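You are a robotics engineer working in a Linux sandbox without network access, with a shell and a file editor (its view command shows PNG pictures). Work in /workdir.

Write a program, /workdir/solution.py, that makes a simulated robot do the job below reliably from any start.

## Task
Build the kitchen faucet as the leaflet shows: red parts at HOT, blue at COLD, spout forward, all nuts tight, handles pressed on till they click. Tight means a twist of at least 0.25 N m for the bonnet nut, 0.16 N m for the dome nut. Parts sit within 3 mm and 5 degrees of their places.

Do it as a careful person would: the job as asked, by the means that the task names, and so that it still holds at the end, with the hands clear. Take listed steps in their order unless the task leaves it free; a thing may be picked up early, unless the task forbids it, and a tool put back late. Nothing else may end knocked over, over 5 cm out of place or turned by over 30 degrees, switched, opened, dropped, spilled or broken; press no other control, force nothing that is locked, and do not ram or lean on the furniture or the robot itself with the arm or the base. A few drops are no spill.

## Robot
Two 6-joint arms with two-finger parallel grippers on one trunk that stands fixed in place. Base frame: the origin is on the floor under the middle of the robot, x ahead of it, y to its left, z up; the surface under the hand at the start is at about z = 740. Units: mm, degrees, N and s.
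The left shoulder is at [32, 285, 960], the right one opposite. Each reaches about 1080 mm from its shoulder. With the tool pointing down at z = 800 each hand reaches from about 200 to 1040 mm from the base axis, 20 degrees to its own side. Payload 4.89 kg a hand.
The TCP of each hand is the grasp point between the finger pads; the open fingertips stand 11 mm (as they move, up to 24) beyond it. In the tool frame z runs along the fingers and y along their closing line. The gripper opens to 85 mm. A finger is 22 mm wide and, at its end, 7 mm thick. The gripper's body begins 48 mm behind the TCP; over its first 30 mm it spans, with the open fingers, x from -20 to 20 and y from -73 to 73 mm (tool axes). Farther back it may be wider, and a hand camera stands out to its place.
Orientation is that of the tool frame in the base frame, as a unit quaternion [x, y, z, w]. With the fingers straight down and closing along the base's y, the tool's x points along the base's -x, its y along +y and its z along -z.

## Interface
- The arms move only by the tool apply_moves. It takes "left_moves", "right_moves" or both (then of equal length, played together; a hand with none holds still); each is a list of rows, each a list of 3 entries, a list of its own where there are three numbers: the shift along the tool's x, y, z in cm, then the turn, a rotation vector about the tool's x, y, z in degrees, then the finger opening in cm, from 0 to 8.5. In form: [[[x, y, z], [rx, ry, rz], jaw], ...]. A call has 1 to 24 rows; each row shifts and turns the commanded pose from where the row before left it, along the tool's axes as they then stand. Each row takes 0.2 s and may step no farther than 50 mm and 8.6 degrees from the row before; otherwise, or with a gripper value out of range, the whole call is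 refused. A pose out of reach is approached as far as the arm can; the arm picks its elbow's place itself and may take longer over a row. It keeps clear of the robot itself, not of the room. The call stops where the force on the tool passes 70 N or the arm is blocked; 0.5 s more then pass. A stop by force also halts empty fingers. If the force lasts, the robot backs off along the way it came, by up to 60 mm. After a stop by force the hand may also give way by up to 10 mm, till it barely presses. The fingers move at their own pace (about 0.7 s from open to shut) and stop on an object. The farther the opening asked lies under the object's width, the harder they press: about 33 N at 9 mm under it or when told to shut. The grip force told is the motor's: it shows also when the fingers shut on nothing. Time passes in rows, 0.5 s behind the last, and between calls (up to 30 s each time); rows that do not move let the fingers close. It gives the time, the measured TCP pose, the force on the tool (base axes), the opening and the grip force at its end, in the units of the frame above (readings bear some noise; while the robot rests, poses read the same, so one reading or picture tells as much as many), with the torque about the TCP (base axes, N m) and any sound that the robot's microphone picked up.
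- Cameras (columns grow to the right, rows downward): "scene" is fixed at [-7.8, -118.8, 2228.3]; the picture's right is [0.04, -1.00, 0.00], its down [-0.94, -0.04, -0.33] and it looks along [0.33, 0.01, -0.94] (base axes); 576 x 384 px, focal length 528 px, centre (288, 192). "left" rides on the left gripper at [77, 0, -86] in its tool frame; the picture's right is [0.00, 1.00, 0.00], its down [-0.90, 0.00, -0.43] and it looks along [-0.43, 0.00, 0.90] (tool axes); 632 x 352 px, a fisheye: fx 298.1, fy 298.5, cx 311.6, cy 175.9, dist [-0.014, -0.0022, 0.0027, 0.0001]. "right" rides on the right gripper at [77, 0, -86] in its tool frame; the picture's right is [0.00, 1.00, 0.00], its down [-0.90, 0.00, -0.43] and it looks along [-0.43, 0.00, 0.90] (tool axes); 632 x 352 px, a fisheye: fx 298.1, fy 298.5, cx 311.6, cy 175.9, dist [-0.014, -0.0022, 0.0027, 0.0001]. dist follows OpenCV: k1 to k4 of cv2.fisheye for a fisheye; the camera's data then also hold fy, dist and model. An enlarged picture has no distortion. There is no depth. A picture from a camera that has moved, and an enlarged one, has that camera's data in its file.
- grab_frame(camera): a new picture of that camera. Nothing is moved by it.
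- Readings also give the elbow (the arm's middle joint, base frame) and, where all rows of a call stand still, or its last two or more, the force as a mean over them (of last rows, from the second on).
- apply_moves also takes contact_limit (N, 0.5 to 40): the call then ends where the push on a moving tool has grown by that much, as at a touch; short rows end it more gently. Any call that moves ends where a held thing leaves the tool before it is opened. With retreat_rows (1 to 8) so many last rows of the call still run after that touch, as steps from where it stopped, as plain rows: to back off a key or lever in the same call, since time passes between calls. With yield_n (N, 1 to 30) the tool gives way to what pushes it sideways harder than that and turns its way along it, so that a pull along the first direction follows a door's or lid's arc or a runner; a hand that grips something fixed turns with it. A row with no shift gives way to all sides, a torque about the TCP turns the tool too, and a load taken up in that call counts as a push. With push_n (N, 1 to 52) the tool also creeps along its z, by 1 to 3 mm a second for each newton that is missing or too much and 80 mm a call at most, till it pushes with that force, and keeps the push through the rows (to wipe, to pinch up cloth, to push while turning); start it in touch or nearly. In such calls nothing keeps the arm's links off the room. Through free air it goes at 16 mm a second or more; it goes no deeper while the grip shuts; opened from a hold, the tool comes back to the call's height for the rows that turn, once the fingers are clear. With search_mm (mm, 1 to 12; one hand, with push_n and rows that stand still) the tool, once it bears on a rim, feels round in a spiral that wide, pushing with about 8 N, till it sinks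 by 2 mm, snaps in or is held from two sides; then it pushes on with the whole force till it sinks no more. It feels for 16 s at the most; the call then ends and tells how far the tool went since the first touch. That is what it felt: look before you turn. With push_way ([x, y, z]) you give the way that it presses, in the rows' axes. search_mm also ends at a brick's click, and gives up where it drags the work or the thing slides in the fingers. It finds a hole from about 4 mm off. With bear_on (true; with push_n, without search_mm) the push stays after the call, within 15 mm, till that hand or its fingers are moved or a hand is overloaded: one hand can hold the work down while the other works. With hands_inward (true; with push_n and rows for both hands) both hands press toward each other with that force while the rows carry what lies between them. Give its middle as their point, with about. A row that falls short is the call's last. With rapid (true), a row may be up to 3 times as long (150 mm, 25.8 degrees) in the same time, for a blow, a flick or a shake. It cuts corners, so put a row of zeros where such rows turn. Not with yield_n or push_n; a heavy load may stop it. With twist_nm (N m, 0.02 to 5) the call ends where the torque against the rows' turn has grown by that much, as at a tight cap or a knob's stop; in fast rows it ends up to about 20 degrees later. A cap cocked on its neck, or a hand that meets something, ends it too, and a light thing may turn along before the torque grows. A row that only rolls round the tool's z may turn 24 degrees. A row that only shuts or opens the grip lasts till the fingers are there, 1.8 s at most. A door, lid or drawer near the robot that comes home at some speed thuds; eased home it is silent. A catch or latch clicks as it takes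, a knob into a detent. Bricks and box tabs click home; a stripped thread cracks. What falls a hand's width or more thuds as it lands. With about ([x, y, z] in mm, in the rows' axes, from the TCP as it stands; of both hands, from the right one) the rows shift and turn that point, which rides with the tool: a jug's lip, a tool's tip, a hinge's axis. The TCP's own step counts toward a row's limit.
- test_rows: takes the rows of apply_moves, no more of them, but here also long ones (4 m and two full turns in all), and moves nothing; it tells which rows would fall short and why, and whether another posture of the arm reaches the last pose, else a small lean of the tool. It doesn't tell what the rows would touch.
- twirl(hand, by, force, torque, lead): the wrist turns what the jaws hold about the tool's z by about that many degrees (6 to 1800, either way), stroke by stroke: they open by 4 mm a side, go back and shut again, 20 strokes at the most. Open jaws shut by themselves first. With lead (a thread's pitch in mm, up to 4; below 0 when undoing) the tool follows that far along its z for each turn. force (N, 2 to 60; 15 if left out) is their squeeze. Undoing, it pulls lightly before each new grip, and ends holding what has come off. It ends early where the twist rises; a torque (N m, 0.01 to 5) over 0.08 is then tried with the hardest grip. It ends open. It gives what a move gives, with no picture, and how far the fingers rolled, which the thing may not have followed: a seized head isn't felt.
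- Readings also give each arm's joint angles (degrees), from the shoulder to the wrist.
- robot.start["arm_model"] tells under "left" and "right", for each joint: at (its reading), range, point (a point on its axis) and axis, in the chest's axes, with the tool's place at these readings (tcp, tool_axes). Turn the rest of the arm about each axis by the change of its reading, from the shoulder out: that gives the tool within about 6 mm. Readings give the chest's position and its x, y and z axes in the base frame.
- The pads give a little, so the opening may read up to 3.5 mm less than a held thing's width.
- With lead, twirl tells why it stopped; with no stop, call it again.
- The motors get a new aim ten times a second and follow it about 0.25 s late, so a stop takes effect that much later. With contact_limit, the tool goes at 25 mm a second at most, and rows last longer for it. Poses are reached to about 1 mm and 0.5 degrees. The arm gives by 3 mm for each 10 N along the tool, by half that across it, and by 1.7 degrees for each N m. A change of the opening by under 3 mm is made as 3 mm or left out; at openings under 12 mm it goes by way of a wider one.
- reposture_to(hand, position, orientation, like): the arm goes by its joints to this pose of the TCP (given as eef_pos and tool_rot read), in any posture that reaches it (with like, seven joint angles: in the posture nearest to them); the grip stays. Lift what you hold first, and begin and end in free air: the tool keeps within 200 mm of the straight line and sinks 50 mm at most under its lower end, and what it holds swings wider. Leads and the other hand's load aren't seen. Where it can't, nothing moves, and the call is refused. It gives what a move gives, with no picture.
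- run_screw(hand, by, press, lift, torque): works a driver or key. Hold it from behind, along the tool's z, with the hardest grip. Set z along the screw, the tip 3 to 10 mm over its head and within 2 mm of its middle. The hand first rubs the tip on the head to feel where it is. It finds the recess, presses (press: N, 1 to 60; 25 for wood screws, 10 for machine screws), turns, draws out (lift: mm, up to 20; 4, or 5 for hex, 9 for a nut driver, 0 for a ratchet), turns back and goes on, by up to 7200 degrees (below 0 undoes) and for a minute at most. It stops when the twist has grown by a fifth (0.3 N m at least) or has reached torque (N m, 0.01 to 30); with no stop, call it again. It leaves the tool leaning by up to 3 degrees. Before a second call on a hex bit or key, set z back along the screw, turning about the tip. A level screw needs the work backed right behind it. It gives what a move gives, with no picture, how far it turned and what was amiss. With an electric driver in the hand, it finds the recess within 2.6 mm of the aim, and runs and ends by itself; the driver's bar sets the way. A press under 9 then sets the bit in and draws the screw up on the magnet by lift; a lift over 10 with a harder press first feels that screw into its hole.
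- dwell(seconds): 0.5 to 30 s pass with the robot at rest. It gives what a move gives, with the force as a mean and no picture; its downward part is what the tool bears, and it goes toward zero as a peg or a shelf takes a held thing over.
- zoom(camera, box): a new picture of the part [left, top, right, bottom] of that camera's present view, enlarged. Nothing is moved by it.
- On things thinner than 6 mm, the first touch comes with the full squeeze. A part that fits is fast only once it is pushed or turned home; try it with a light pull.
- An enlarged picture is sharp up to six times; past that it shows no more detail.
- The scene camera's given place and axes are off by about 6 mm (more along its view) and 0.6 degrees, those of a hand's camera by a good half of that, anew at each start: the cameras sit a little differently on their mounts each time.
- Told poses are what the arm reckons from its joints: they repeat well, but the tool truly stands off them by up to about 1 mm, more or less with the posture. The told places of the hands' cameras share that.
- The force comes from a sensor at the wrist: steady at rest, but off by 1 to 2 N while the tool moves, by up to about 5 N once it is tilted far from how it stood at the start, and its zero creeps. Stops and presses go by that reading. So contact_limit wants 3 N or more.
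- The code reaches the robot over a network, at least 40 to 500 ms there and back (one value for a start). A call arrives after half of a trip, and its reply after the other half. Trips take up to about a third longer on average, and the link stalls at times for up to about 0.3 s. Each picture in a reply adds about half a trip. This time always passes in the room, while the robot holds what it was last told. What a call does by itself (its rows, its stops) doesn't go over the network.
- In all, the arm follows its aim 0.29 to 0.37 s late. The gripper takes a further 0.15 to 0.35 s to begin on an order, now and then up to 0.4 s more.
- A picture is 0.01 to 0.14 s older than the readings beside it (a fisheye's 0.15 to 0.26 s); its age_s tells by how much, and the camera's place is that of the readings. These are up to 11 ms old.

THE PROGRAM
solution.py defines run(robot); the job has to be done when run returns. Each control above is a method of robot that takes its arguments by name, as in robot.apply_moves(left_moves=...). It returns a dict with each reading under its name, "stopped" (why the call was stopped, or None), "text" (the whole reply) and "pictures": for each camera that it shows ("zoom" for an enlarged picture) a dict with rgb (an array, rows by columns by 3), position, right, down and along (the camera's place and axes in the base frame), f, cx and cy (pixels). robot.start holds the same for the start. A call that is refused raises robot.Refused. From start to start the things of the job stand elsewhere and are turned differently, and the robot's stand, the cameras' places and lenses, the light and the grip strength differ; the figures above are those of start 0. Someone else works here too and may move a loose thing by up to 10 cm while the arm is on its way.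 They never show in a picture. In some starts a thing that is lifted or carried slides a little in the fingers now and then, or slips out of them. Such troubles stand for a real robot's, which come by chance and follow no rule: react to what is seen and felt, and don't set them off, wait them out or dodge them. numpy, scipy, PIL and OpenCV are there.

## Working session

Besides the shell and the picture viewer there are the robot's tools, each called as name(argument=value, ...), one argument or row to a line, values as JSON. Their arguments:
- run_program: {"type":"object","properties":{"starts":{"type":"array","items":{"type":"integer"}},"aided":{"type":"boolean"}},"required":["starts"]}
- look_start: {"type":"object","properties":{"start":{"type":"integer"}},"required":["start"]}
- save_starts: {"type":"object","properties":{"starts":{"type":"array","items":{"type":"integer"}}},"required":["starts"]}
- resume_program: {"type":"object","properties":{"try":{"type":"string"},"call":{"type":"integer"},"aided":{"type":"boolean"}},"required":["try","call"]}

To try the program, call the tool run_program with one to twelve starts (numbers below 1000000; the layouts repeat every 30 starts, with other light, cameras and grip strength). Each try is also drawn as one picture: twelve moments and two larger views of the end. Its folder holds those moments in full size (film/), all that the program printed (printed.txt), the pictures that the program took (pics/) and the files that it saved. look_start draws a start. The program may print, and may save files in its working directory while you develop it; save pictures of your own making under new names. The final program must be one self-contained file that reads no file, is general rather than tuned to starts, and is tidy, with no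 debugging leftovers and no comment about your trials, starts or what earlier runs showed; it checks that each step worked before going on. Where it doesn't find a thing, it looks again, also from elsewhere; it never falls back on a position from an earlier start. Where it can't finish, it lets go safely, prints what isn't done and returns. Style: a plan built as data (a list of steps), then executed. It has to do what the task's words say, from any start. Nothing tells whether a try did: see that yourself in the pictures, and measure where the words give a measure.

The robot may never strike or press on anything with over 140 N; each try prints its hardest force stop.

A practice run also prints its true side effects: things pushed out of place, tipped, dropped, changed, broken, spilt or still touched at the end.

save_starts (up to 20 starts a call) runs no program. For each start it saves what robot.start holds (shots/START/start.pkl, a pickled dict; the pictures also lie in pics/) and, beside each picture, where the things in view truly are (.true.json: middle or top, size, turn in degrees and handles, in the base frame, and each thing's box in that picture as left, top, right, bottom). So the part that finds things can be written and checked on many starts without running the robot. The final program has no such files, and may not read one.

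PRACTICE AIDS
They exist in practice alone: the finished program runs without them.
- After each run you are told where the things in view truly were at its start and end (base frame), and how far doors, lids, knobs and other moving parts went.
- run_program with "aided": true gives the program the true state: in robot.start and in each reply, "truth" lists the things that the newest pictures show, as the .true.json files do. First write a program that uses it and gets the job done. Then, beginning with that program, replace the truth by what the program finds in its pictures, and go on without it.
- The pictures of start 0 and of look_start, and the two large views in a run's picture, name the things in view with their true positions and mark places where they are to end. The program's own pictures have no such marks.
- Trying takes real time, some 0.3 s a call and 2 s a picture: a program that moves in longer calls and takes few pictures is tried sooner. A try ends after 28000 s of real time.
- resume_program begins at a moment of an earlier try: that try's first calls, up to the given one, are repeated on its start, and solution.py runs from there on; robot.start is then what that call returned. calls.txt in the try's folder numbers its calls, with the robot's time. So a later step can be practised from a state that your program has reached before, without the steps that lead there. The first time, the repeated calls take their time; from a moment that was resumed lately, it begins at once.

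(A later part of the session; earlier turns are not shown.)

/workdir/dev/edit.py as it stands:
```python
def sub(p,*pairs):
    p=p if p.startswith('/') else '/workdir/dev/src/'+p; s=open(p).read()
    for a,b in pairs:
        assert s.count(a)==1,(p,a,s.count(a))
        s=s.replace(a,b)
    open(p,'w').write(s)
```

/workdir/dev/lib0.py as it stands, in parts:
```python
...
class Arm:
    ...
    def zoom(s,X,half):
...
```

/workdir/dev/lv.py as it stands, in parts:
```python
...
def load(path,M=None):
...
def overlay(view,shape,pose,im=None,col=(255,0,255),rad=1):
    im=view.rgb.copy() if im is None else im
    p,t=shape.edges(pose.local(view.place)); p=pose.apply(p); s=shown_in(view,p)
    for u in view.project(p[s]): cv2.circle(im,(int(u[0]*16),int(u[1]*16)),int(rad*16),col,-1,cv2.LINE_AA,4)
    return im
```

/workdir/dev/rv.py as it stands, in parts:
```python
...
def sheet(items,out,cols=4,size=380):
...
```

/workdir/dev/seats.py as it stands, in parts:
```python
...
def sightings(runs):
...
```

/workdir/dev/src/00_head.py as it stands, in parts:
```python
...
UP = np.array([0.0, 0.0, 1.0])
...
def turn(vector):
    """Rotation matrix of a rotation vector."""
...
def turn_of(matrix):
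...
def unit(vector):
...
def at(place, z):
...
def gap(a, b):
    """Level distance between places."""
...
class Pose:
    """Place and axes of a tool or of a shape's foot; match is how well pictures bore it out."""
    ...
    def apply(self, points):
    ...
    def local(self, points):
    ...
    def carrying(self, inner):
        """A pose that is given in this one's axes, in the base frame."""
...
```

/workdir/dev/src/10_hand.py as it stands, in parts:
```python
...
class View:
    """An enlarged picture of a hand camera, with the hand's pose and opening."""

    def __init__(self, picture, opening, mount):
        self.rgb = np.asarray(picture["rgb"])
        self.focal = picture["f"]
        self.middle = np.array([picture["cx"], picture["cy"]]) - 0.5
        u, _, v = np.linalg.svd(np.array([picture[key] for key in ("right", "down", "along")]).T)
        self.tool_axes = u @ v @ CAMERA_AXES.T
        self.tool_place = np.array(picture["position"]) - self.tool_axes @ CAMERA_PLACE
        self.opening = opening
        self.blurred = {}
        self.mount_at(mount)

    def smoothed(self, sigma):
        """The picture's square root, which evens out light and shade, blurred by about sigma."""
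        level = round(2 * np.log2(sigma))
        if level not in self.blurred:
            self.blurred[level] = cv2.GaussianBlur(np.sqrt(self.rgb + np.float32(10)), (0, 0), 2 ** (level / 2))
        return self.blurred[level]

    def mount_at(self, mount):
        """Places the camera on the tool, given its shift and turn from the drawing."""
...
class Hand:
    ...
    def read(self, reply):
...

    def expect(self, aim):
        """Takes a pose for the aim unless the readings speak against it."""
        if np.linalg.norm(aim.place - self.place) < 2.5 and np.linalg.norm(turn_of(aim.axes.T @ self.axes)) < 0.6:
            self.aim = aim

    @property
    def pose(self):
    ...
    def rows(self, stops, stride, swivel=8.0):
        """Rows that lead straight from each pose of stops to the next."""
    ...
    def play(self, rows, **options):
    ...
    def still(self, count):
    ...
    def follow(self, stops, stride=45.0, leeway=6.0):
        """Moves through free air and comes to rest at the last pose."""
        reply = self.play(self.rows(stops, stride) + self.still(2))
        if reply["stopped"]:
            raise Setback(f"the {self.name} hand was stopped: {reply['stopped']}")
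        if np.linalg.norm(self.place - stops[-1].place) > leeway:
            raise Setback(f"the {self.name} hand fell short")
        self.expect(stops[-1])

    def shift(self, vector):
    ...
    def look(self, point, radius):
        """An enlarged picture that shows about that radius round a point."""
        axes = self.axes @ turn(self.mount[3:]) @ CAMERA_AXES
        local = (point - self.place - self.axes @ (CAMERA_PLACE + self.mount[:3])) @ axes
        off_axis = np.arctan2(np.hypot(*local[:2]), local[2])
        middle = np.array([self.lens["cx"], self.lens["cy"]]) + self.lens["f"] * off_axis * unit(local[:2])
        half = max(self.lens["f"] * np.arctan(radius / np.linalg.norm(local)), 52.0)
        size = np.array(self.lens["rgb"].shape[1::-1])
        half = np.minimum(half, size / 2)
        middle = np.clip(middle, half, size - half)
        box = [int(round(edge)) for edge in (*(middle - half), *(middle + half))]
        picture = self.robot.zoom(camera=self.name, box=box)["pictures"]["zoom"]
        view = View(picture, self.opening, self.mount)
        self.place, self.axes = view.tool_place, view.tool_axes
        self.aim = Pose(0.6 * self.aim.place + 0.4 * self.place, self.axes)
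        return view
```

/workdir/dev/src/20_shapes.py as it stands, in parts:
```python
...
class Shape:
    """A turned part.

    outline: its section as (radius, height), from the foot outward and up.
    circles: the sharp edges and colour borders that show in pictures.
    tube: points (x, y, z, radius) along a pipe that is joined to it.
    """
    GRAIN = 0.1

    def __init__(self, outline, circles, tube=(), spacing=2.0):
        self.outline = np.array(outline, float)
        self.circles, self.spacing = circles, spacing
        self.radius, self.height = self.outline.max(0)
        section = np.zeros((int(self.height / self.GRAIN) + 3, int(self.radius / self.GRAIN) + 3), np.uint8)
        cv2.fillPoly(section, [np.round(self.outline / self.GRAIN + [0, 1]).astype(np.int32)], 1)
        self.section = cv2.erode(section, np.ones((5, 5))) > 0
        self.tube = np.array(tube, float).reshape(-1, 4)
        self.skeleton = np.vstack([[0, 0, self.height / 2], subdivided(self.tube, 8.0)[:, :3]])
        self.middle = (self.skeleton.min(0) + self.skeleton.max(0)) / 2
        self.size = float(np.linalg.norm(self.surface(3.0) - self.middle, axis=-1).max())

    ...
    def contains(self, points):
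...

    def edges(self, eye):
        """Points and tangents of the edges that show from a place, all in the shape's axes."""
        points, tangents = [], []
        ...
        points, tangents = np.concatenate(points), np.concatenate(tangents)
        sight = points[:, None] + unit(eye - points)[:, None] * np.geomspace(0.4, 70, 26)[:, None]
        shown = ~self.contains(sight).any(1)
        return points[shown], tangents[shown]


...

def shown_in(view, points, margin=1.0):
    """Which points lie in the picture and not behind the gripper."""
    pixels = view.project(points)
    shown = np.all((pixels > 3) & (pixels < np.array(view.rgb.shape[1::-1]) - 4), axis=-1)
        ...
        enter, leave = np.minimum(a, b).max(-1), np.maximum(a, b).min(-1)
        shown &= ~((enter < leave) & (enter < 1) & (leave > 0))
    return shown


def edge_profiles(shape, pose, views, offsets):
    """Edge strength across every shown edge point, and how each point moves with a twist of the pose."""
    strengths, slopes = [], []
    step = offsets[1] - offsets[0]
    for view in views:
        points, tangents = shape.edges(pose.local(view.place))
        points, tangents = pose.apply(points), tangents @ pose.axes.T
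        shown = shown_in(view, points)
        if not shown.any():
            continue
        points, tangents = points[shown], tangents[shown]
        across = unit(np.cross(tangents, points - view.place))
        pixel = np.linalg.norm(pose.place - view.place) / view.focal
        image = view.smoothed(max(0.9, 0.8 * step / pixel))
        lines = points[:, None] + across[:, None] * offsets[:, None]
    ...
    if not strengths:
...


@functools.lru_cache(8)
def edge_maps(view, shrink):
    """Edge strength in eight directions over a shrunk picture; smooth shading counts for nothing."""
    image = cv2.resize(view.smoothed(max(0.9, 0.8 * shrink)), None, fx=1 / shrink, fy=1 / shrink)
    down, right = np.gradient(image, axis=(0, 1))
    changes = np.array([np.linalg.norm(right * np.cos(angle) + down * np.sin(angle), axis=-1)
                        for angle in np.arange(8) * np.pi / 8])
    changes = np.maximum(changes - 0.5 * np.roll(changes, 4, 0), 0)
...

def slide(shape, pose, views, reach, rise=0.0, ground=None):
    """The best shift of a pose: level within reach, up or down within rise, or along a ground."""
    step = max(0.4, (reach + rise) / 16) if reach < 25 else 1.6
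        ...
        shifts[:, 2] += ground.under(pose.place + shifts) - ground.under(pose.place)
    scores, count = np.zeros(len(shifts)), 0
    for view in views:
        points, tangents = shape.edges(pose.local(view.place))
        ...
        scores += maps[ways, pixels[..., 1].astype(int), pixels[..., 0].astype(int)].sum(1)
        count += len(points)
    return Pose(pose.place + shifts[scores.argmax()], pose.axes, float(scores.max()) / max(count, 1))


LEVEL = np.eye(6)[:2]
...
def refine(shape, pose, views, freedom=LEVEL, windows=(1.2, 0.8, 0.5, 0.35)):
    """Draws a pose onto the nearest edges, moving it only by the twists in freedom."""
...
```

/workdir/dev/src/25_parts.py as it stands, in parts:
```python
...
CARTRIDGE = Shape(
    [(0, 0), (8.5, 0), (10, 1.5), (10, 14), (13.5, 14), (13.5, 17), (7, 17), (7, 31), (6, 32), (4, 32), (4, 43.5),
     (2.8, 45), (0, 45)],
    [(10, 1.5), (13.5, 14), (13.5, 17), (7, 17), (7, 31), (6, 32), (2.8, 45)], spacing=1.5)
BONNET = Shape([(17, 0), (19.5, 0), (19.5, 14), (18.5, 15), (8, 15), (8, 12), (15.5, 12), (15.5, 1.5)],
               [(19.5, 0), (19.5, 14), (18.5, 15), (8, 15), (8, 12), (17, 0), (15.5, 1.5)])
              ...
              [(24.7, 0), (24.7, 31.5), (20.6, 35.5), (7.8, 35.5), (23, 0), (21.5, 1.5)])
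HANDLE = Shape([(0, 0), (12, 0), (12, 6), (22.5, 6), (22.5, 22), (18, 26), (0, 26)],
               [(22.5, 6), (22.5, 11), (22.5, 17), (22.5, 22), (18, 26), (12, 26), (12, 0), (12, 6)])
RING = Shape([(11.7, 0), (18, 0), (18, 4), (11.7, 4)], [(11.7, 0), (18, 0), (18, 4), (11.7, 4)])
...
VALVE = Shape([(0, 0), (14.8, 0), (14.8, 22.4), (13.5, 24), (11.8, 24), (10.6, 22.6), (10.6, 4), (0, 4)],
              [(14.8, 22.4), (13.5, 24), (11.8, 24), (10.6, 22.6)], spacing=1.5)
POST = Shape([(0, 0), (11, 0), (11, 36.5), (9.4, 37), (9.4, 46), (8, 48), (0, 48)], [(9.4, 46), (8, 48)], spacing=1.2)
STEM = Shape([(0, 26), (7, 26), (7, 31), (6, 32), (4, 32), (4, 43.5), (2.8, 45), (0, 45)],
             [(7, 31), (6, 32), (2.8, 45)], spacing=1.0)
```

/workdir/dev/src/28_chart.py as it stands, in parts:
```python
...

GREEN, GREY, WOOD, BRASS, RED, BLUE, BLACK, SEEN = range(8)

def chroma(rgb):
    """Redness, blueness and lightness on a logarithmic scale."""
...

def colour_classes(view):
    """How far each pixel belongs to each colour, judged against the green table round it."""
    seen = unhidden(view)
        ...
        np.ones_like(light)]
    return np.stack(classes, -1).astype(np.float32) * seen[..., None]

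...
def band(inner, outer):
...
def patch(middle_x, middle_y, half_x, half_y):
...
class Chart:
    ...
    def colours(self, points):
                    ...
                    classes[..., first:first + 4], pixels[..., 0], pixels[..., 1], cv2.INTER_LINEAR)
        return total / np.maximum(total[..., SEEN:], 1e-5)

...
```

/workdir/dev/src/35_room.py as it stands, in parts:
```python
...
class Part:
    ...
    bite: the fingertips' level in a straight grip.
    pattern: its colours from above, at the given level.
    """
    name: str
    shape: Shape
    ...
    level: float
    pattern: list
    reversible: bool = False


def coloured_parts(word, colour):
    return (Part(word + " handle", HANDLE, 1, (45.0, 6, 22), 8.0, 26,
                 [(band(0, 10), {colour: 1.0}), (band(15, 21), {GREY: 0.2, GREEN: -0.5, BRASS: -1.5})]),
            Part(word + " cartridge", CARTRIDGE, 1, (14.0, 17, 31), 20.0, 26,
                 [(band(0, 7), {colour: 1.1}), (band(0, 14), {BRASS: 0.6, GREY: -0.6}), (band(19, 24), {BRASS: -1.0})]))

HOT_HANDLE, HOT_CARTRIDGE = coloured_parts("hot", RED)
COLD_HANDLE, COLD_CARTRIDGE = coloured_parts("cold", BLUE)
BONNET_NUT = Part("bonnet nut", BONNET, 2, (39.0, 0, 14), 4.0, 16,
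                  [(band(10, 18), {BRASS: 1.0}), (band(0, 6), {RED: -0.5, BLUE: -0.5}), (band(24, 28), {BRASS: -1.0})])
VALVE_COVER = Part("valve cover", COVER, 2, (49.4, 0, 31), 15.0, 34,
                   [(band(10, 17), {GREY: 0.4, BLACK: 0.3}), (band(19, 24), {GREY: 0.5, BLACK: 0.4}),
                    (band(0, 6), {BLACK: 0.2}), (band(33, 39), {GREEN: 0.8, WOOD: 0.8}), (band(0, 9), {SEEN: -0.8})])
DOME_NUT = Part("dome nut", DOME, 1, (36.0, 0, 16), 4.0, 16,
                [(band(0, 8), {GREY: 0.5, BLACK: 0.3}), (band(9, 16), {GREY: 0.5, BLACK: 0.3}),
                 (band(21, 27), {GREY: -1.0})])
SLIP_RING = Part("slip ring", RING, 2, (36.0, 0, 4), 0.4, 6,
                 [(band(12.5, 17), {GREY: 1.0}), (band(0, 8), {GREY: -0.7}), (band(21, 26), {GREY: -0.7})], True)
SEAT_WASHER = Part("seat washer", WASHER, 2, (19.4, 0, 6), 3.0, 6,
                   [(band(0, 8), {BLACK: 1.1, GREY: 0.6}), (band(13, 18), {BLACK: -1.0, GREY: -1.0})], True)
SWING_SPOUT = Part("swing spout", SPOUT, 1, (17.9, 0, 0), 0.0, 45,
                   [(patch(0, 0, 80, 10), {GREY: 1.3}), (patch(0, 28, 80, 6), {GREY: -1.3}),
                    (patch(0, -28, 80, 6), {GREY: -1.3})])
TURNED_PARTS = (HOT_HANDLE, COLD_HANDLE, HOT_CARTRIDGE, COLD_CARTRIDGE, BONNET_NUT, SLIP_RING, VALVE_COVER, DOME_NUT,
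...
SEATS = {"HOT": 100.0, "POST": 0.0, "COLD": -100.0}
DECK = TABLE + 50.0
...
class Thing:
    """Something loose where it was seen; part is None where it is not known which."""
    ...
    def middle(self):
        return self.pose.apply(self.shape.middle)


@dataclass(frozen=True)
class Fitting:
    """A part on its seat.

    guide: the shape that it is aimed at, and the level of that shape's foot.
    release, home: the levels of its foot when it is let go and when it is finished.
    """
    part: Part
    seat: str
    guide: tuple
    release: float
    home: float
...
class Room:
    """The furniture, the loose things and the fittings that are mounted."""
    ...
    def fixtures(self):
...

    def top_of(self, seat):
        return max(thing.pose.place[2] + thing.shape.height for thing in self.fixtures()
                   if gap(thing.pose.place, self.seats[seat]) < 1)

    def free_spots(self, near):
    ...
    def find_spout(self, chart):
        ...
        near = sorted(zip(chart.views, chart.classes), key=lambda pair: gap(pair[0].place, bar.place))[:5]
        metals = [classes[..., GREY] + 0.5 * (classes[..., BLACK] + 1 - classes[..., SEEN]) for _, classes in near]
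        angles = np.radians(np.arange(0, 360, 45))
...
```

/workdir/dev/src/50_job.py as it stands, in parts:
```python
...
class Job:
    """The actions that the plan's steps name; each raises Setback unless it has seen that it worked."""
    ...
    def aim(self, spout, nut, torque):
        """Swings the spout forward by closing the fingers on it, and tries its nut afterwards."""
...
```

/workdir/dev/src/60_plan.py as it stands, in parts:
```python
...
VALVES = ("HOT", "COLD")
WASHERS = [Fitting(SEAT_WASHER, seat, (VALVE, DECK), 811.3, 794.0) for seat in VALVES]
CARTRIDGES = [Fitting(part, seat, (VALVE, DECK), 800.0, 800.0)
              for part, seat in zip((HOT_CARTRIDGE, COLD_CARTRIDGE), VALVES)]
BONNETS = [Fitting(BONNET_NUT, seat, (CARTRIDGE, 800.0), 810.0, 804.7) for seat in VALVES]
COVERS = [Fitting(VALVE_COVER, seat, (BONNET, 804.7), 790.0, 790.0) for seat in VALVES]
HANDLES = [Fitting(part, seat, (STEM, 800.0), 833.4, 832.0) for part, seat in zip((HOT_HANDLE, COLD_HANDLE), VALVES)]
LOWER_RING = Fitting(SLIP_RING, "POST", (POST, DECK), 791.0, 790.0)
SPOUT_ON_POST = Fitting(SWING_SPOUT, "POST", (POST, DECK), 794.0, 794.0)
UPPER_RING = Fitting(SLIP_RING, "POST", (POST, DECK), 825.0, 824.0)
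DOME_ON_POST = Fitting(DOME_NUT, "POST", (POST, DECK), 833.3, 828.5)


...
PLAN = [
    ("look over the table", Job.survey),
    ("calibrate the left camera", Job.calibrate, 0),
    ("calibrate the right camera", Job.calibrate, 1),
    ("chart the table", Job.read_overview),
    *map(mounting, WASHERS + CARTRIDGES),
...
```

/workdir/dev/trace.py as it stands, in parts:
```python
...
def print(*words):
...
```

```bash
cd /workdir; cp -r dev/src /tmp/src_bak3; python3 - <<'E'
import sys; sys.path.insert(0,'dev')
from edit import sub
sub('10_hand.py',
('''    """An enlarged picture of a hand camera, with the hand's pose and opening."""
''','''    """An enlarged picture of a hand camera, with the hand's pose and opening.

    screens: things that are known to stand in the picture and hide what lies behind them.
    """
'''),
('''        self.opening = opening
        self.blurred = {}
        self.mount_at(mount)

    def smoothed(self, sigma):
        """The picture's square root, which evens out light and shade, blurred by about sigma."""
        level = round(2 * np.log2(sigma))
        if level not in self.blurred:
            self.blurred[level] = cv2.GaussianBlur(np.sqrt(self.rgb + np.float32(10)), (0, 0), 2 ** (level / 2))
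        return self.blurred[level]
''','''        self.opening, self.screens = opening, []
        self.mount_at(mount)

    def smoothed(self, sigma):
        """The picture's square root, which evens out light and shade, blurred by about sigma."""
        return self.blurred(round(2 * np.log2(max(sigma, 0.9))))

    @functools.lru_cache(12)
    def blurred(self, level):
        return cv2.GaussianBlur(np.sqrt(self.rgb + np.float32(10)), (0, 0), 2 ** (level / 2))
'''),
('''    def expect(self, aim):
        """Takes a pose for the aim unless the readings speak against it."""
        if np.linalg.norm(aim.place - self.place) < 2.5 and np.linalg.norm(turn_of(aim.axes.T @ self.axes)) < 0.6:
            self.aim = aim
''','''    def expect(self, aim, travel=0.0):
        """Takes a pose for the aim; the readings count the more against it, the longer the way was."""
        shift, spin = self.place - aim.place, turn_of(aim.axes.T @ self.axes)
        if np.linalg.norm(shift) < 2.5 and np.linalg.norm(spin) < 0.6:
            self.aim = Pose(aim.place + min(0.25 + travel / 150, 1.0) * shift, aim.axes @ turn(0.25 * spin))
'''),
('''        reply = self.play(self.rows(stops, stride) + self.still(2))
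''','''        travel = np.linalg.norm(stops[-1].place - self.place)
        reply = self.play(self.rows(stops, stride) + self.still(2))
'''),
('''        self.expect(stops[-1])
''','''        self.expect(stops[-1], travel)
'''),
('''        picture = self.robot.zoom(camera=self.name, box=box)["pictures"]["zoom"]
        view = View(picture, self.opening, self.mount)
        self.place, self.axes = view.tool_place, view.tool_axes
        self.aim = Pose(0.6 * self.aim.place + 0.4 * self.place, self.axes)
        return view
''','''        return View(self.robot.zoom(camera=self.name, box=box)["pictures"]["zoom"], self.opening, self.mount)
'''))
sub('20_shapes.py',
('''    tube: points (x, y, z, radius) along a pipe that is joined to it.
''','''    tube: points (x, y, z, radius) along a pipe that is joined to it; the core is the shape without it.
'''),
('''        self.tube = np.array(tube, float).reshape(-1, 4)
''','''        self.tube = np.array(tube, float).reshape(-1, 4)
        self.core = Shape(outline, circles) if tube else self
'''),
('''    def edges(self, eye):
''','''    def hides(self, points, eye, clearance=0.4):
        sight = points[:, None] + unit(eye - points)[:, None] * np.geomspace(clearance, 70, 26)[:, None]
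        return self.contains(sight).any(1)

    def edges(self, eye):
'''),
('''        sight = points[:, None] + unit(eye - points)[:, None] * np.geomspace(0.4, 70, 26)[:, None]
        shown = ~self.contains(sight).any(1)
        return points[shown], tangents[shown]
''','''        shown = ~self.hides(points, eye)
        return points[shown], tangents[shown]


@dataclass
class Stack:
    """Shapes on one axis that are looked for together, each with the level of its foot."""
    layers: list
    core = None

    def edges(self, eye):
        edges = [(shape.edges(eye - UP * level), level) for shape, level in self.layers]
        return (np.vstack([points + UP * level for (points, _), level in edges]),
                np.vstack([tangents for (_, tangents), _ in edges]))
'''),
('''def shown_in(view, points, margin=1.0):
    """Which points lie in the picture and not behind the gripper."""
''','''def shown_in(view, points, shape, margin=1.0):
    """Which points of a shape lie in the picture, and neither behind the gripper nor behind another thing."""
'''),
('''        shown &= ~((enter < leave) & (enter < 1) & (leave > 0))
    return shown
''','''        shown &= ~((enter < leave) & (enter < 1) & (leave > 0))
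    for screen in view.screens:
        if screen.shape.core is not shape.core:
            shown &= ~screen.shape.core.hides(screen.pose.local(points), screen.pose.local(view.place))
    return shown


def shown_edges(shape, pose, view):
    points, tangents = shape.edges(pose.local(view.place))
    points, tangents = pose.apply(points), tangents @ pose.axes.T
    shown = shown_in(view, points, shape)
    return points[shown], tangents[shown]
'''),
('''        points, tangents = shape.edges(pose.local(view.place))
        points, tangents = pose.apply(points), tangents @ pose.axes.T
        shown = shown_in(view, points)
        if not shown.any():
            continue
        points, tangents = points[shown], tangents[shown]
''','''        points, tangents = shown_edges(shape, pose, view)
        if not len(points):
            continue
'''),
('view.smoothed(max(0.9, 0.8 * step / pixel))','view.smoothed(0.8 * step / pixel)'),
('@functools.lru_cache(8)\ndef edge_maps','@functools.lru_cache(4)\ndef edge_maps'),
('view.smoothed(max(0.9, 0.8 * shrink))','view.smoothed(0.8 * shrink)'),
('for angle in np.arange(8) * np.pi / 8])','for angle in np.float32(np.arange(8) * np.pi / 8)])'),
('''        points, tangents = shape.edges(pose.local(view.place))
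        points, tangents = pose.apply(points), tangents @ pose.axes.T
        shown = np.flatnonzero(shown_in(view, points))
        shown = shown[::len(shown) // 150 + 1]
        points, tangents = points[shown], tangents[shown]
''','''        points, tangents = (every[::len(every) // 150 + 1] for every in shown_edges(shape, pose, view))
'''))
sub('25_parts.py',
('''HANDLE = Shape([(0, 0), (12, 0), (12, 6), (22.5, 6), (22.5, 22), (18, 26), (0, 26)],
               [(22.5, 6), (22.5, 11), (22.5, 17), (22.5, 22), (18, 26), (12, 26), (12, 0), (12, 6)])''',
'''HANDLE = Shape([(5.3, 0), (12, 0), (12, 6), (22.5, 6), (22.5, 22), (18, 26), (0, 26), (0, 13), (5.3, 13)],
               [(22.5, 6), (22.5, 11), (22.5, 17), (22.5, 22), (12, 26), (5.3, 0), (12, 0), (12, 6)])'''),
('''STEM = Shape([(0, 26), (7, 26), (7, 31), (6, 32), (4, 32), (4, 43.5), (2.8, 45), (0, 45)],
             [(7, 31), (6, 32), (2.8, 45)], spacing=1.0)
''',''))
sub('28_chart.py',
('GREEN, GREY, WOOD, BRASS, RED, BLUE, BLACK, SEEN = range(8)','GREEN, GREY, WOOD, BRASS, RED, BLUE, BLACK, SEEN, WHITE = range(9)'),
('''def colour_classes(view):
    """How far each pixel belongs to each colour, judged against the green table round it."""''','''def tints(rgb):
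    """For each paint, which pixels of a close view may show it."""
    red, blue, light = np.moveaxis(chroma(rgb), -1, 0)
    grey = (red < 0.4) & (np.abs(blue) < 0.35)
    return {BRASS: (blue < -0.3) & (red < 0.7), RED: red > 0.35, BLUE: blue > 0.22, GREY: grey,
            BLACK: grey & (light < 4.3), WHITE: grey & (light > 4.6) & (red > -0.17)}


def colour_classes(view):
    """How far each pixel belongs to each colour, in 255ths, judged against the green table round it."""'''),
('''    return np.stack(classes, -1).astype(np.float32) * seen[..., None]''','''    return np.stack([(255 * share).astype(np.uint8) * seen for share in classes], -1)'''),
('np.maximum(total[..., SEEN:], 1e-5)','np.maximum(total[..., SEEN:], 2e-3)'))
sub('35_room.py',
('''    pattern: its colours from above, at the given level.
''','''    pattern: its colours from above, at the given level.
    paint: for each of its colours, circles (radius, height) that bear it.
'''),
('''    pattern: list
    reversible''','''    pattern: list
    paint: dict
    reversible'''),
('''{GREY: 0.2, GREEN: -0.5, BRASS: -1.5})]),''','''{GREY: 0.2, GREEN: -0.5, BRASS: -1.5})],
                 {colour: [(4, 26), (9, 26), (22.5, 14)], GREY: [(15, 26), (9, 0), (17, 6)]}),'''),
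('''(band(19, 24), {BRASS: -1.0})]))''','''(band(19, 24), {BRASS: -1.0})],
                 {colour: [(7, 21), (7, 28)], BRASS: [(5, 0), (10, 7), (11, 17), (1.5, 45)]}))'''),
('''(band(24, 28), {BRASS: -1.0})])''','''(band(24, 28), {BRASS: -1.0})],
                  {BRASS: [(11, 15), (16, 15), (19.5, 7), (15.5, 7), (12, 12)]})'''),
('''(band(0, 9), {SEEN: -0.8})])''','''(band(0, 9), {SEEN: -0.8})],
                   {GREY: [(11, 35.5), (17, 35.5), (24.7, 16), (15, 33)]})'''),
('''                 (band(21, 27), {GREY: -1.0})])''','''                 (band(21, 27), {GREY: -1.0})],
                {GREY: [(4, 22.7), (11, 21.4), (18, 8), (15, 0)]})'''),
('''(36.0, 0, 4), 0.4, 6,''','''(36.0, 0, 4), -0.3, 6,'''),
('''(band(21, 26), {GREY: -0.7})], True)''','''(band(21, 26), {GREY: -0.7})],
                 {WHITE: [(13.5, 4), (16.5, 4), (13.5, 0), (16.5, 0), (18, 2)]}, True)'''),
('''(19.4, 0, 6), 3.0, 6,''','''(19.4, 0, 6), 1.6, 6,'''),
('''{BLACK: -1.0, GREY: -1.0})], True)''','''{BLACK: -1.0, GREY: -1.0})],
                   {BLACK: [(5.5, 5.9), (8, 5.9), (5.5, 0), (8, 0), (9.7, 3)]}, True)'''),
('''                    (patch(0, -28, 80, 6), {GREY: -1.3})])''','''                    (patch(0, -28, 80, 6), {GREY: -1.3})],
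                   {GREY: [(15, 0), (15, 30), (19, 15)]})'''),
('''    """A part on its seat.

    guide: the shape that it is aimed at, and the level of that shape's foot.
    release, home: the levels of its foot when it is let go and when it is finished.
    """
    part: Part
    seat: str
    guide: tuple
''','''    """A part on its seat, with the levels of its foot when it is let go and when it is home."""
    part: Part
    seat: str
'''),
('''    def top_of(self, seat):
        return max(thing.pose.place[2] + thing.shape.height for thing in self.fixtures()
                   if gap(thing.pose.place, self.seats[seat]) < 1)
''','''    def fixtures_near(self, place):
        return [thing for thing in self.fixtures() if gap(thing.pose.place, place) < 60]

    def peak_of(self, seat):
        """The thing that stands highest on a seat."""
        return max(self.fixtures_near(self.seats[seat]), key=lambda thing: thing.top)
'''),
('''        return self.pose.apply(self.shape.middle)

''','''        return self.pose.apply(self.shape.middle)

    @property
    def top(self):
        return self.pose.place[2] + self.shape.height

'''),
('''        metals = [classes[..., GREY] + 0.5 * (classes[..., BLACK] + 1 - classes[..., SEEN]) for _, classes in near]''',
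'''        metals = [classes[..., [GREY, BLACK, SEEN]] @ np.float32([1, 0.5, -0.5]) / 255 + 0.5 for _, classes in near]'''))
sub('60_plan.py',
('''WASHERS = [Fitting(SEAT_WASHER, seat, (VALVE, DECK), 811.3, 794.0) for seat in VALVES]
CARTRIDGES = [Fitting(part, seat, (VALVE, DECK), 800.0, 800.0)
              for part, seat in zip((HOT_CARTRIDGE, COLD_CARTRIDGE), VALVES)]
BONNETS = [Fitting(BONNET_NUT, seat, (CARTRIDGE, 800.0), 810.0, 804.7) for seat in VALVES]
COVERS = [Fitting(VALVE_COVER, seat, (BONNET, 804.7), 790.0, 790.0) for seat in VALVES]
HANDLES = [Fitting(part, seat, (STEM, 800.0), 833.4, 832.0) for part, seat in zip((HOT_HANDLE, COLD_HANDLE), VALVES)]
LOWER_RING = Fitting(SLIP_RING, "POST", (POST, DECK), 791.0, 790.0)
SPOUT_ON_POST = Fitting(SWING_SPOUT, "POST", (POST, DECK), 794.0, 794.0)
UPPER_RING = Fitting(SLIP_RING, "POST", (POST, DECK), 825.0, 824.0)
DOME_ON_POST = Fitting(DOME_NUT, "POST", (POST, DECK), 833.3, 828.5)
''','''WASHERS = [Fitting(SEAT_WASHER, seat, 812.3, 794.0) for seat in VALVES]
CARTRIDGES = [Fitting(part, seat, 800.0, 800.0) for part, seat in zip((HOT_CARTRIDGE, COLD_CARTRIDGE), VALVES)]
BONNETS = [Fitting(BONNET_NUT, seat, 810.0, 804.7) for seat in VALVES]
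COVERS = [Fitting(VALVE_COVER, seat, 790.0, 790.0) for seat in VALVES]
HANDLES = [Fitting(part, seat, 833.4, 832.0) for part, seat in zip((HOT_HANDLE, COLD_HANDLE), VALVES)]
LOWER_RING = Fitting(SLIP_RING, "POST", 791.0, 790.0)
SPOUT_ON_POST = Fitting(SWING_SPOUT, "POST", 794.0, 794.0)
UPPER_RING = Fitting(SLIP_RING, "POST", 825.5, 824.4)
DOME_ON_POST = Fitting(DOME_NUT, "POST", 833.3, 828.5)
'''))
E
sed -i 's/s=shown_in(view,p)/s=shown_in(view,p,shape)/' dev/lv.py
cat > dev/t_seat.py <<'E'
from rv import *
import collections
S=pickle.load(open('/tmp/sightings.pkl','rb'))
ORDER=[s[2] for s in PLAN if s[1] is Job.mount]
TRUE={31:(515,100,-90),33:(515,-50,-90),34:(598,-31,-88),35:(460,-13,-88),37:(499,100,-88),38:(706,15,-86),40:(545,16,-92)}
rng=np.random.default_rng(0)
def sight(room,seat,views):
    near=room.fixtures_near(room.seats[seat]); peak=room.peak_of(seat)
    for v in views: v.screens=near+v.extra
    stack=Stack([(t.shape.core,t.pose.place[2]-peak.pose.place[2]) for t in near])
    rough=slide(stack,peak.pose,views,7)
    room.seats[seat]=rough.place
    for v in views: v.screens=room.fixtures_near(rough.place)+v.extra
    return rough,refine(peak.shape,rough,views)
res=collections.defaultdict(list); ims=[]
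for run,k,name,seat,rel,point in S:
    f=[f for f in ORDER if f.part.name==name and f.seat==seat and abs(f.release-rel)<1.5][0]
    v=view(run,k); h=v.info['held']
    v.extra=[Thing(f.part,Pose(v.tool_place,v.tool_axes).carrying(Pose(h[1],h[2])))]
    x,y,yaw=TRUE[int(run[-2:])]; body=Pose(np.array([x,y,0.]),turn(UP*(yaw+90)))
    out=[]
    for trial in range(3):
        room=Room(); room.mounted=ORDER[:ORDER.index(f)]
        room.seats={n:body.apply([0,yy,0]) for n,yy in SEATS.items()}
        true=room.seats[seat].copy()
        room.seats[seat]=true+at(rng.uniform(-4,4,2),0)
        rough,p=sight(room,seat,[v]); out.append((p.place-true)[:2].tolist()+[p.match,gap(p.place,rough.place)])
    out=np.array(out)
    res[name.split()[-1],rel].append((run[-2:],k,seat,out))
for key,l in res.items():
    m=np.array([o[3][:,2] for o in l]); print(key,'match',np.percentile(m,[0,10,50]))
    for r,k,seat,o in l:
        if np.ptp(o[:,:2],axis=0).max()>0.3 or np.abs(o[:,:2]).max()>2 or o[:,2].min()<0.55 or o[:,3].max()>1: print('   ',r,k,seat,o.round(2).tolist())
E
cd dev; python3 t_seat.py
```

```text
('washer', 811.3) match [0.51 0.93 0.98]
    38 110 COLD [[-1.22, 0.45, 0.51, 0.43], [-1.22, 0.45, 0.53, 0.51], [-1.22, 0.43, 0.53, 0.41]]
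('cartridge', 800.0) match [0.95 0.96 0.99]
('nut', 810.0) match [0.85 0.87 0.91]
('cover', 790.0) match [0.74 0.76 0.86]
('handle', 833.4) match [0.47 0.55 0.72]
    31 122 COLD [[-0.13, 0.42, 0.71, 0.79], [-0.13, 0.42, 0.72, 0.7], [-1.27, 1.0, 0.49, 0.48]]
    33 109 HOT [[-0.55, 0.28, 0.8, 0.88], [0.21, -0.73, 0.5, 0.36], [-0.54, 0.29, 0.77, 1.11]]
    35 112 HOT [[-0.88, 0.77, 0.88, 0.52], [-0.88, 0.77, 0.91, 1.33], [-0.88, 0.77, 0.89, 1.03]]
    35 142 HOT [[-1.22, 0.8, 0.77, 0.88], [-1.22, 0.8, 0.79, 1.21], [-1.22, 0.8, 0.79, 1.29]]
    35 155 COLD [[0.46, 1.75, 0.53, 0.47], [-0.83, 0.82, 0.72, 0.79], [-0.83, 0.82, 0.72, 0.59]]
    37 125 COLD [[1.97, 1.85, 0.47, 1.16], [2.59, 1.0, 0.53, 0.5], [0.98, 0.11, 0.68, 0.98]]
    37 144 COLD [[0.93, 0.43, 0.56, 0.87], [0.93, 0.43, 0.55, 1.09], [0.93, 0.43, 0.57, 1.1]]
    38 337 HOT [[-0.36, -0.53, 0.73, 1.4], [-0.36, -0.54, 0.74, 0.96], [-0.36, -0.54, 0.73, 1.31]]
    40 138 COLD [[-0.27, 0.19, 0.52, 0.56], [0.46, -0.98, 0.74, 0.77], [0.46, -0.98, 0.78, 1.0]]
('ring', 791.0) match [0.35 0.4  0.8 ]
    37 196 POST [[-5.39, 6.82, 0.41, 0.6], [-6.1, -3.12, 0.42, 0.97], [-6.0, -3.2, 0.42, 1.38]]
    37 215 POST [[-0.78, -6.09, 0.41, 0.66], [-7.89, 1.42, 0.4, 0.56], [-3.82, -6.21, 0.35, 0.63]]
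    37 234 POST [[-8.13, 1.02, 0.37, 0.65], [-1.35, -6.29, 0.44, 0.31], [-8.13, 1.03, 0.37, 0.55]]
('spout', 794.0) match [0.57 0.63 0.75]
('ring', 825.0) match [0.44 0.63 0.79]
    33 152 POST [[-0.35, -1.03, 0.79, 0.36], [-0.35, -1.03, 0.78, 0.55], [-1.92, -1.33, 0.67, 0.8]]
    34 342 POST [[6.98, 0.75, 0.44, 1.2], [6.94, -2.87, 0.58, 0.67], [6.96, -2.58, 0.53, 0.78]]
('nut', 833.3) match [0.71 0.72 0.75]
```

```bash
cd /workdir/dev; sed -i 's/return rough,refine(peak.shape,rough,views)/return rough,refine(peak.shape,slide(peak.shape,rough,views,1.6),views,LEVEL,(0.6,0.5,0.35))/' t_seat.py; python3 t_seat.py; python3 - <<'E'
from rv import *
sheet([('018_start37',196),('018_start37',215),('018_start38',110),('018_start34',342),('018_start37',125),('018_start37',144)],'/tmp/s.png',6,260)
E
```

```text
('washer', 811.3) match [0.93 0.97 0.98]
    38 110 COLD [[0.57, 0.31, 0.97, 1.93], [0.57, 0.31, 0.95, 2.03], [0.57, 0.31, 0.97, 1.86]]
('cartridge', 800.0) match [0.95 0.96 0.99]
('nut', 810.0) match [0.85 0.88 0.91]
('cover', 790.0) match [0.74 0.76 0.87]
('handle', 833.4) match [0.44 0.53 0.73]
    31 122 COLD [[-0.13, 0.42, 0.72, 0.78], [-0.13, 0.42, 0.72, 0.69], [-0.13, 0.42, 0.72, 1.08]]
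    33 109 HOT [[-0.54, 0.28, 0.79, 0.88], [-0.54, 0.29, 0.74, 1.15], [-0.55, 0.28, 0.78, 1.12]]
    35 112 HOT [[-0.88, 0.77, 0.88, 0.52], [-0.88, 0.77, 0.91, 1.33], [-0.88, 0.77, 0.89, 1.03]]
    35 142 HOT [[-1.22, 0.8, 0.77, 0.88], [-1.22, 0.8, 0.79, 1.21], [-1.22, 0.8, 0.79, 1.29]]
    35 155 COLD [[0.36, 1.96, 0.49, 0.53], [0.4, 2.04, 0.51, 0.95], [0.41, 1.96, 0.51, 1.12]]
    37 125 COLD [[2.6, 0.97, 0.53, 0.67], [0.99, 0.11, 0.65, 1.4], [0.98, 0.11, 0.68, 0.98]]
    37 144 COLD [[0.94, 0.43, 0.55, 0.87], [0.93, 0.43, 0.55, 1.09], [0.93, 0.43, 0.56, 1.1]]
    38 337 HOT [[-0.36, -0.54, 0.73, 1.4], [-0.36, -0.54, 0.75, 0.96], [-0.36, -0.54, 0.75, 1.31]]
    38 356 HOT [[0.58, 0.37, 0.83, 1.19], [0.58, 0.37, 0.84, 1.18], [0.58, 0.37, 0.85, 1.21]]
    40 138 COLD [[0.46, -0.99, 0.73, 1.32], [0.46, -0.98, 0.74, 0.77], [0.46, -0.98, 0.77, 1.0]]
    40 168 COLD [[0.44, 1.93, 0.44, 1.03], [-0.21, 2.02, 0.48, 1.36], [0.01, 2.04, 0.52, 1.21]]
('ring', 791.0) match [0.35 0.38 0.8 ]
    37 196 POST [[-4.99, 6.89, 0.39, 0.27], [-6.07, -3.15, 0.42, 0.93], [-6.1, -3.12, 0.42, 1.49]]
    37 215 POST [[-0.83, -6.1, 0.42, 0.62], [-7.87, 1.43, 0.38, 0.57], [-3.76, -6.21, 0.37, 0.59]]
    37 234 POST [[-8.13, 1.02, 0.37, 0.65], [-1.34, -6.29, 0.42, 0.32], [-8.14, 1.01, 0.35, 0.55]]
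('spout', 794.0) match [0.57 0.59 0.75]
    38 460 POST [[1.62, 1.94, 0.58, 2.14], [0.34, 0.17, 0.65, 0.52], [0.34, 0.17, 0.65, 0.57]]
    38 493 POST [[0.3, 0.51, 0.66, 0.43], [1.47, 2.23, 0.57, 1.84], [0.29, 0.51, 0.66, 0.04]]
('ring', 825.0) match [0.47 0.64 0.79]
    34 342 POST [[7.07, -1.91, 0.57, 2.43], [6.94, -2.91, 0.53, 0.63], [6.91, -2.38, 0.47, 0.66]]
('nut', 833.3) match [0.68 0.71 0.76]
```

View /tmp/s.png

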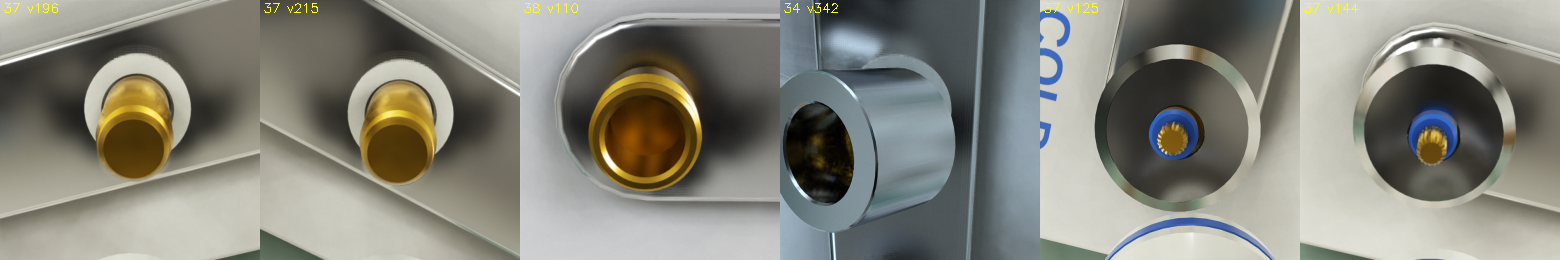

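```bash
cd /workdir/dev; python3 - <<'E'
s=open('t_seat.py').read()
a=s.index('def sight('); b=s.index('res=coll')
s=s[:a]+'''import copy
def hues(v):
    h=copy.copy(v); rgb=v.rgb+np.float32(12); h.rgb=200*rgb/rgb.max(-1,keepdims=True); return h
def sight(room,seat,views):
    near=room.fixtures_near(room.seats[seat]); peak=room.peak_of(seat)
    for v in views: v.screens=near+v.extra
    hv=[hues(v) for v in views]
    rough=refine(peak.shape,slide(peak.shape,peak.pose,hv,7),hv)
    return rough,refine(peak.shape,rough,views,LEVEL,(0.6,0.5,0.35))
'''+s[b:]
open('t_seat.py','w').write(s)
E
python3 t_seat.py
```

```text
('washer', 811.3) match [0.93 0.97 0.98]
('cartridge', 800.0) match [0.95 0.96 0.99]
('nut', 810.0) match [0.85 0.88 0.91]
('cover', 790.0) match [0.75 0.77 0.88]
('handle', 833.4) match [0.4  0.43 0.72]
    31 109 HOT [[2.42, -2.14, 0.47, 0.35], [1.32, -1.13, 0.42, 0.19], [1.29, -1.12, 0.41, 0.21]]
    33 109 HOT [[-0.55, 0.28, 0.77, 0.01], [-0.54, 0.29, 0.75, 0.01], [1.17, -0.7, 0.41, 0.09]]
    34 108 HOT [[0.95, 1.0, 0.78, 0.02], [0.95, 1.01, 0.76, 0.02], [-1.39, 1.69, 0.5, 0.05]]
    37 112 HOT [[-0.3, -1.91, 0.47, 0.14], [-0.28, -1.88, 0.4, 0.15], [-0.3, -1.9, 0.45, 0.14]]
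    37 125 COLD [[1.81, 2.14, 0.41, 0.39], [1.81, 2.13, 0.42, 0.38], [1.84, 2.1, 0.42, 0.35]]
    37 144 COLD [[0.93, 0.43, 0.5, 0.03], [0.94, 0.42, 0.54, 0.05], [0.93, 0.43, 0.61, 0.04]]
    38 337 HOT [[-1.9, -0.82, 0.49, 0.15], [-0.36, -0.54, 0.74, 0.01], [-0.35, -0.53, 0.72, 0.02]]
    40 138 COLD [[1.5, 0.33, 0.57, 0.23], [0.46, -0.98, 0.74, 0.03], [0.44, -0.97, 0.76, 0.02]]
    40 168 COLD [[0.25, 0.08, 0.81, 0.02], [-1.0, 1.82, 0.53, 0.15], [0.26, 0.08, 0.77, 0.01]]
('ring', 791.0) match [0.68 0.73 0.82]
('spout', 794.0) match [0.57 0.65 0.75]
('ring', 825.0) match [0.43 0.53 0.76]
    33 152 POST [[-0.36, -1.03, 0.82, 0.03], [-1.89, -1.56, 0.59, 0.42], [-0.36, -1.03, 0.83, 0.04]]
    34 342 POST [[-4.17, -7.29, 0.47, 0.26], [-3.12, -10.89, 0.47, 0.17], [-3.16, -10.83, 0.43, 0.13]]
    40 321 POST [[-1.15, -0.43, 0.57, 0.32], [0.21, 0.39, 0.65, 0.0], [-1.19, -0.41, 0.57, 0.26]]
('nut', 833.3) match [0.68 0.72 0.79]
```

```bash
cd /workdir; python3 - <<'E'
import sys; sys.path.insert(0,'dev')
from edit import sub
sub('20_shapes.py',
('''def slide(shape, pose, views, reach, rise=0.0, ground=None):
    """The best shift of a pose: level within reach, up or down within rise, or along a ground."""''',
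'''def slides(shape, pose, views, count, reach, rise=0.0, ground=None):
    """The best few distinct shifts of a pose: level within reach, up or down within rise, or along a ground."""'''),
('''    scores, count = np.zeros(len(shifts)), 0
''','''    scores, total = np.zeros(len(shifts)), 0
'''),
('''        count += len(points)
    return Pose(pose.place + shifts[scores.argmax()], pose.axes, float(scores.max()) / max(count, 1))
''','''        total += len(points)
    found = []
    for _ in range(count):
        best = shifts[scores.argmax()]
        found.append(Pose(pose.place + best, pose.axes, float(scores.max()) / max(total, 1)))
        scores[np.linalg.norm(shifts - best, axis=1) < 2.5 * step] = 0
    return found
'''))
E
cd dev; python3 - <<'E'
s=open('t_seat.py').read()
a=s.index('def sight('); b=s.index('res=coll')
s=s[:a]+'''MODE=sys.argv[1]
def sight(room,seat,views):
    near=room.fixtures_near(room.seats[seat]); peak=room.peak_of(seat)
    for v in views: v.screens=near+v.extra
    if MODE=='hue':
        hv=[hues(v) for v in views]
        G=slides(peak.shape,peak.pose,hv,6,7)
    elif MODE=='plain':
        G=slides(peak.shape,peak.pose,views,12,7)
    p=max((refine(peak.shape,g,views,LEVEL,(0.8,0.5,0.35)) for g in G),key=lambda p:p.match)
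    return p,p
'''+s[b:]
open('t_seat.py','w').write(s)
E
(python3 t_seat.py hue > /tmp/a.txt & python3 t_seat.py plain > /tmp/b.txt; wait); cat /tmp/a.txt /tmp/b.txt
```

```text
('washer', 811.3) match [0.93 0.97 0.98]
('cartridge', 800.0) match [0.95 0.96 0.99]
('nut', 810.0) match [0.86 0.88 0.92]
('cover', 790.0) match [0.75 0.77 0.88]
('handle', 833.4) match [0.5  0.68 0.74]
    37 144 COLD [[0.93, 0.43, 0.5, 0.0], [0.94, 0.42, 0.56, 0.0], [0.93, 0.43, 0.6, 0.0]]
('ring', 791.0) match [0.68 0.73 0.83]
('spout', 794.0) match [0.57 0.66 0.76]
    38 441 POST [[0.33, 0.1, 0.66, 0.0], [1.34, 2.11, 0.68, 0.0], [0.33, 0.11, 0.67, 0.0]]
    38 528 POST [[1.18, 2.29, 0.64, 0.0], [1.17, 2.29, 0.65, 0.0], [1.14, 2.3, 0.68, 0.0]]
('ring', 825.0) match [0.46 0.64 0.79]
    34 342 POST [[-2.5, -7.43, 0.46, 0.0], [-2.68, -9.02, 0.59, 0.0], [-2.91, -9.86, 0.49, 0.0]]
('nut', 833.3) match [0.68 0.73 0.78]
('washer', 811.3) match [0.93 0.97 0.98]
('cartridge', 800.0) match [0.95 0.96 0.99]
('nut', 810.0) match [0.86 0.88 0.92]
('cover', 790.0) match [0.75 0.77 0.88]
    40 109 HOT [[0.09, -0.22, 0.9, 0.0], [-6.71, -6.73, 0.88, 0.0], [0.09, -0.22, 0.9, 0.0]]
('handle', 833.4) match [0.5  0.67 0.74]
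    33 122 COLD [[2.17, 3.37, 0.69, 0.0], [10.83, 7.51, 0.8, 0.0], [0.02, -1.48, 0.7, 0.0]]
    37 144 COLD [[0.93, 0.43, 0.5, 0.0], [0.94, 0.42, 0.56, 0.0], [0.93, 0.43, 0.61, 0.0]]
    40 138 COLD [[-2.81, -6.07, 0.74, 0.0], [0.46, -0.98, 0.74, 0.0], [0.45, -0.97, 0.78, 0.0]]
('ring', 791.0) match [0.38 0.43 0.81]
    37 196 POST [[-5.93, -3.26, 0.43, 0.0], [-6.04, -3.17, 0.43, 0.0], [-5.96, -3.23, 0.46, 0.0]]
    37 215 POST [[0.22, 0.54, 0.73, 0.0], [-8.49, 0.59, 0.38, 0.0], [0.22, 0.54, 0.73, 0.0]]
    37 234 POST [[-1.4, -6.28, 0.46, 0.0], [1.66, -5.82, 0.48, 0.0], [-1.4, -6.3, 0.43, 0.0]]
('spout', 794.0) match [0.47 0.61 0.76]
    35 226 POST [[-0.14, 0.14, 0.78, 0.0], [-3.94, 5.77, 0.47, 0.0], [-0.14, 0.15, 0.77, 0.0]]
    35 245 POST [[-4.77, 4.84, 0.49, 0.0], [-0.33, -0.06, 0.79, 0.0], [-0.33, -0.06, 0.79, 0.0]]
    38 441 POST [[0.33, 0.11, 0.65, 0.0], [1.39, 2.07, 0.66, 0.0], [0.33, 0.11, 0.67, 0.0]]
    38 528 POST [[-5.63, 2.42, 0.61, 0.0], [0.31, 0.3, 0.6, 0.0], [1.19, 2.28, 0.65, 0.0]]
('ring', 825.0) match [0.54 0.59 0.79]
    34 342 POST [[4.13, -6.71, 0.57, 0.0], [4.13, -7.2, 0.59, 0.0], [4.12, -6.72, 0.59, 0.0]]
    40 321 POST [[8.44, -5.34, 0.61, 0.0], [0.21, 0.39, 0.66, 0.0], [8.13, 3.34, 0.54, 0.0]]
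('nut', 833.3) match [0.68 0.71 0.74]
    40 384 POST [[-7.19, -1.39, 0.71, 0.0], [-7.11, 1.6, 0.74, 0.0], [-7.11, 1.52, 0.74, 0.0]]
    40 414 POST [[7.96, -1.15, 0.75, 0.0], [-3.12, -6.62, 0.73, 0.0], [8.11, 6.38, 0.74, 0.0]]
    40 443 POST [[6.71, -2.54, 0.68, 0.0], [-2.41, -5.91, 0.74, 0.0], [7.08, -1.31, 0.73, 0.0]]
    40 472 POST [[-7.1, 8.93, 0.74, 0.0], [0.41, -0.55, 0.74, 0.0], [0.41, -0.55, 0.82, 0.0]]
    40 501 POST [[-10.24, 11.07, 0.73, 0.0], [1.22, -7.73, 0.79, 0.0], [1.25, -7.67, 0.74, 0.0]]
    40 530 POST [[-7.16, 7.29, 0.71, 0.0], [6.98, -2.02, 0.74, 0.0], [-6.96, 8.88, 0.73, 0.0]]
```

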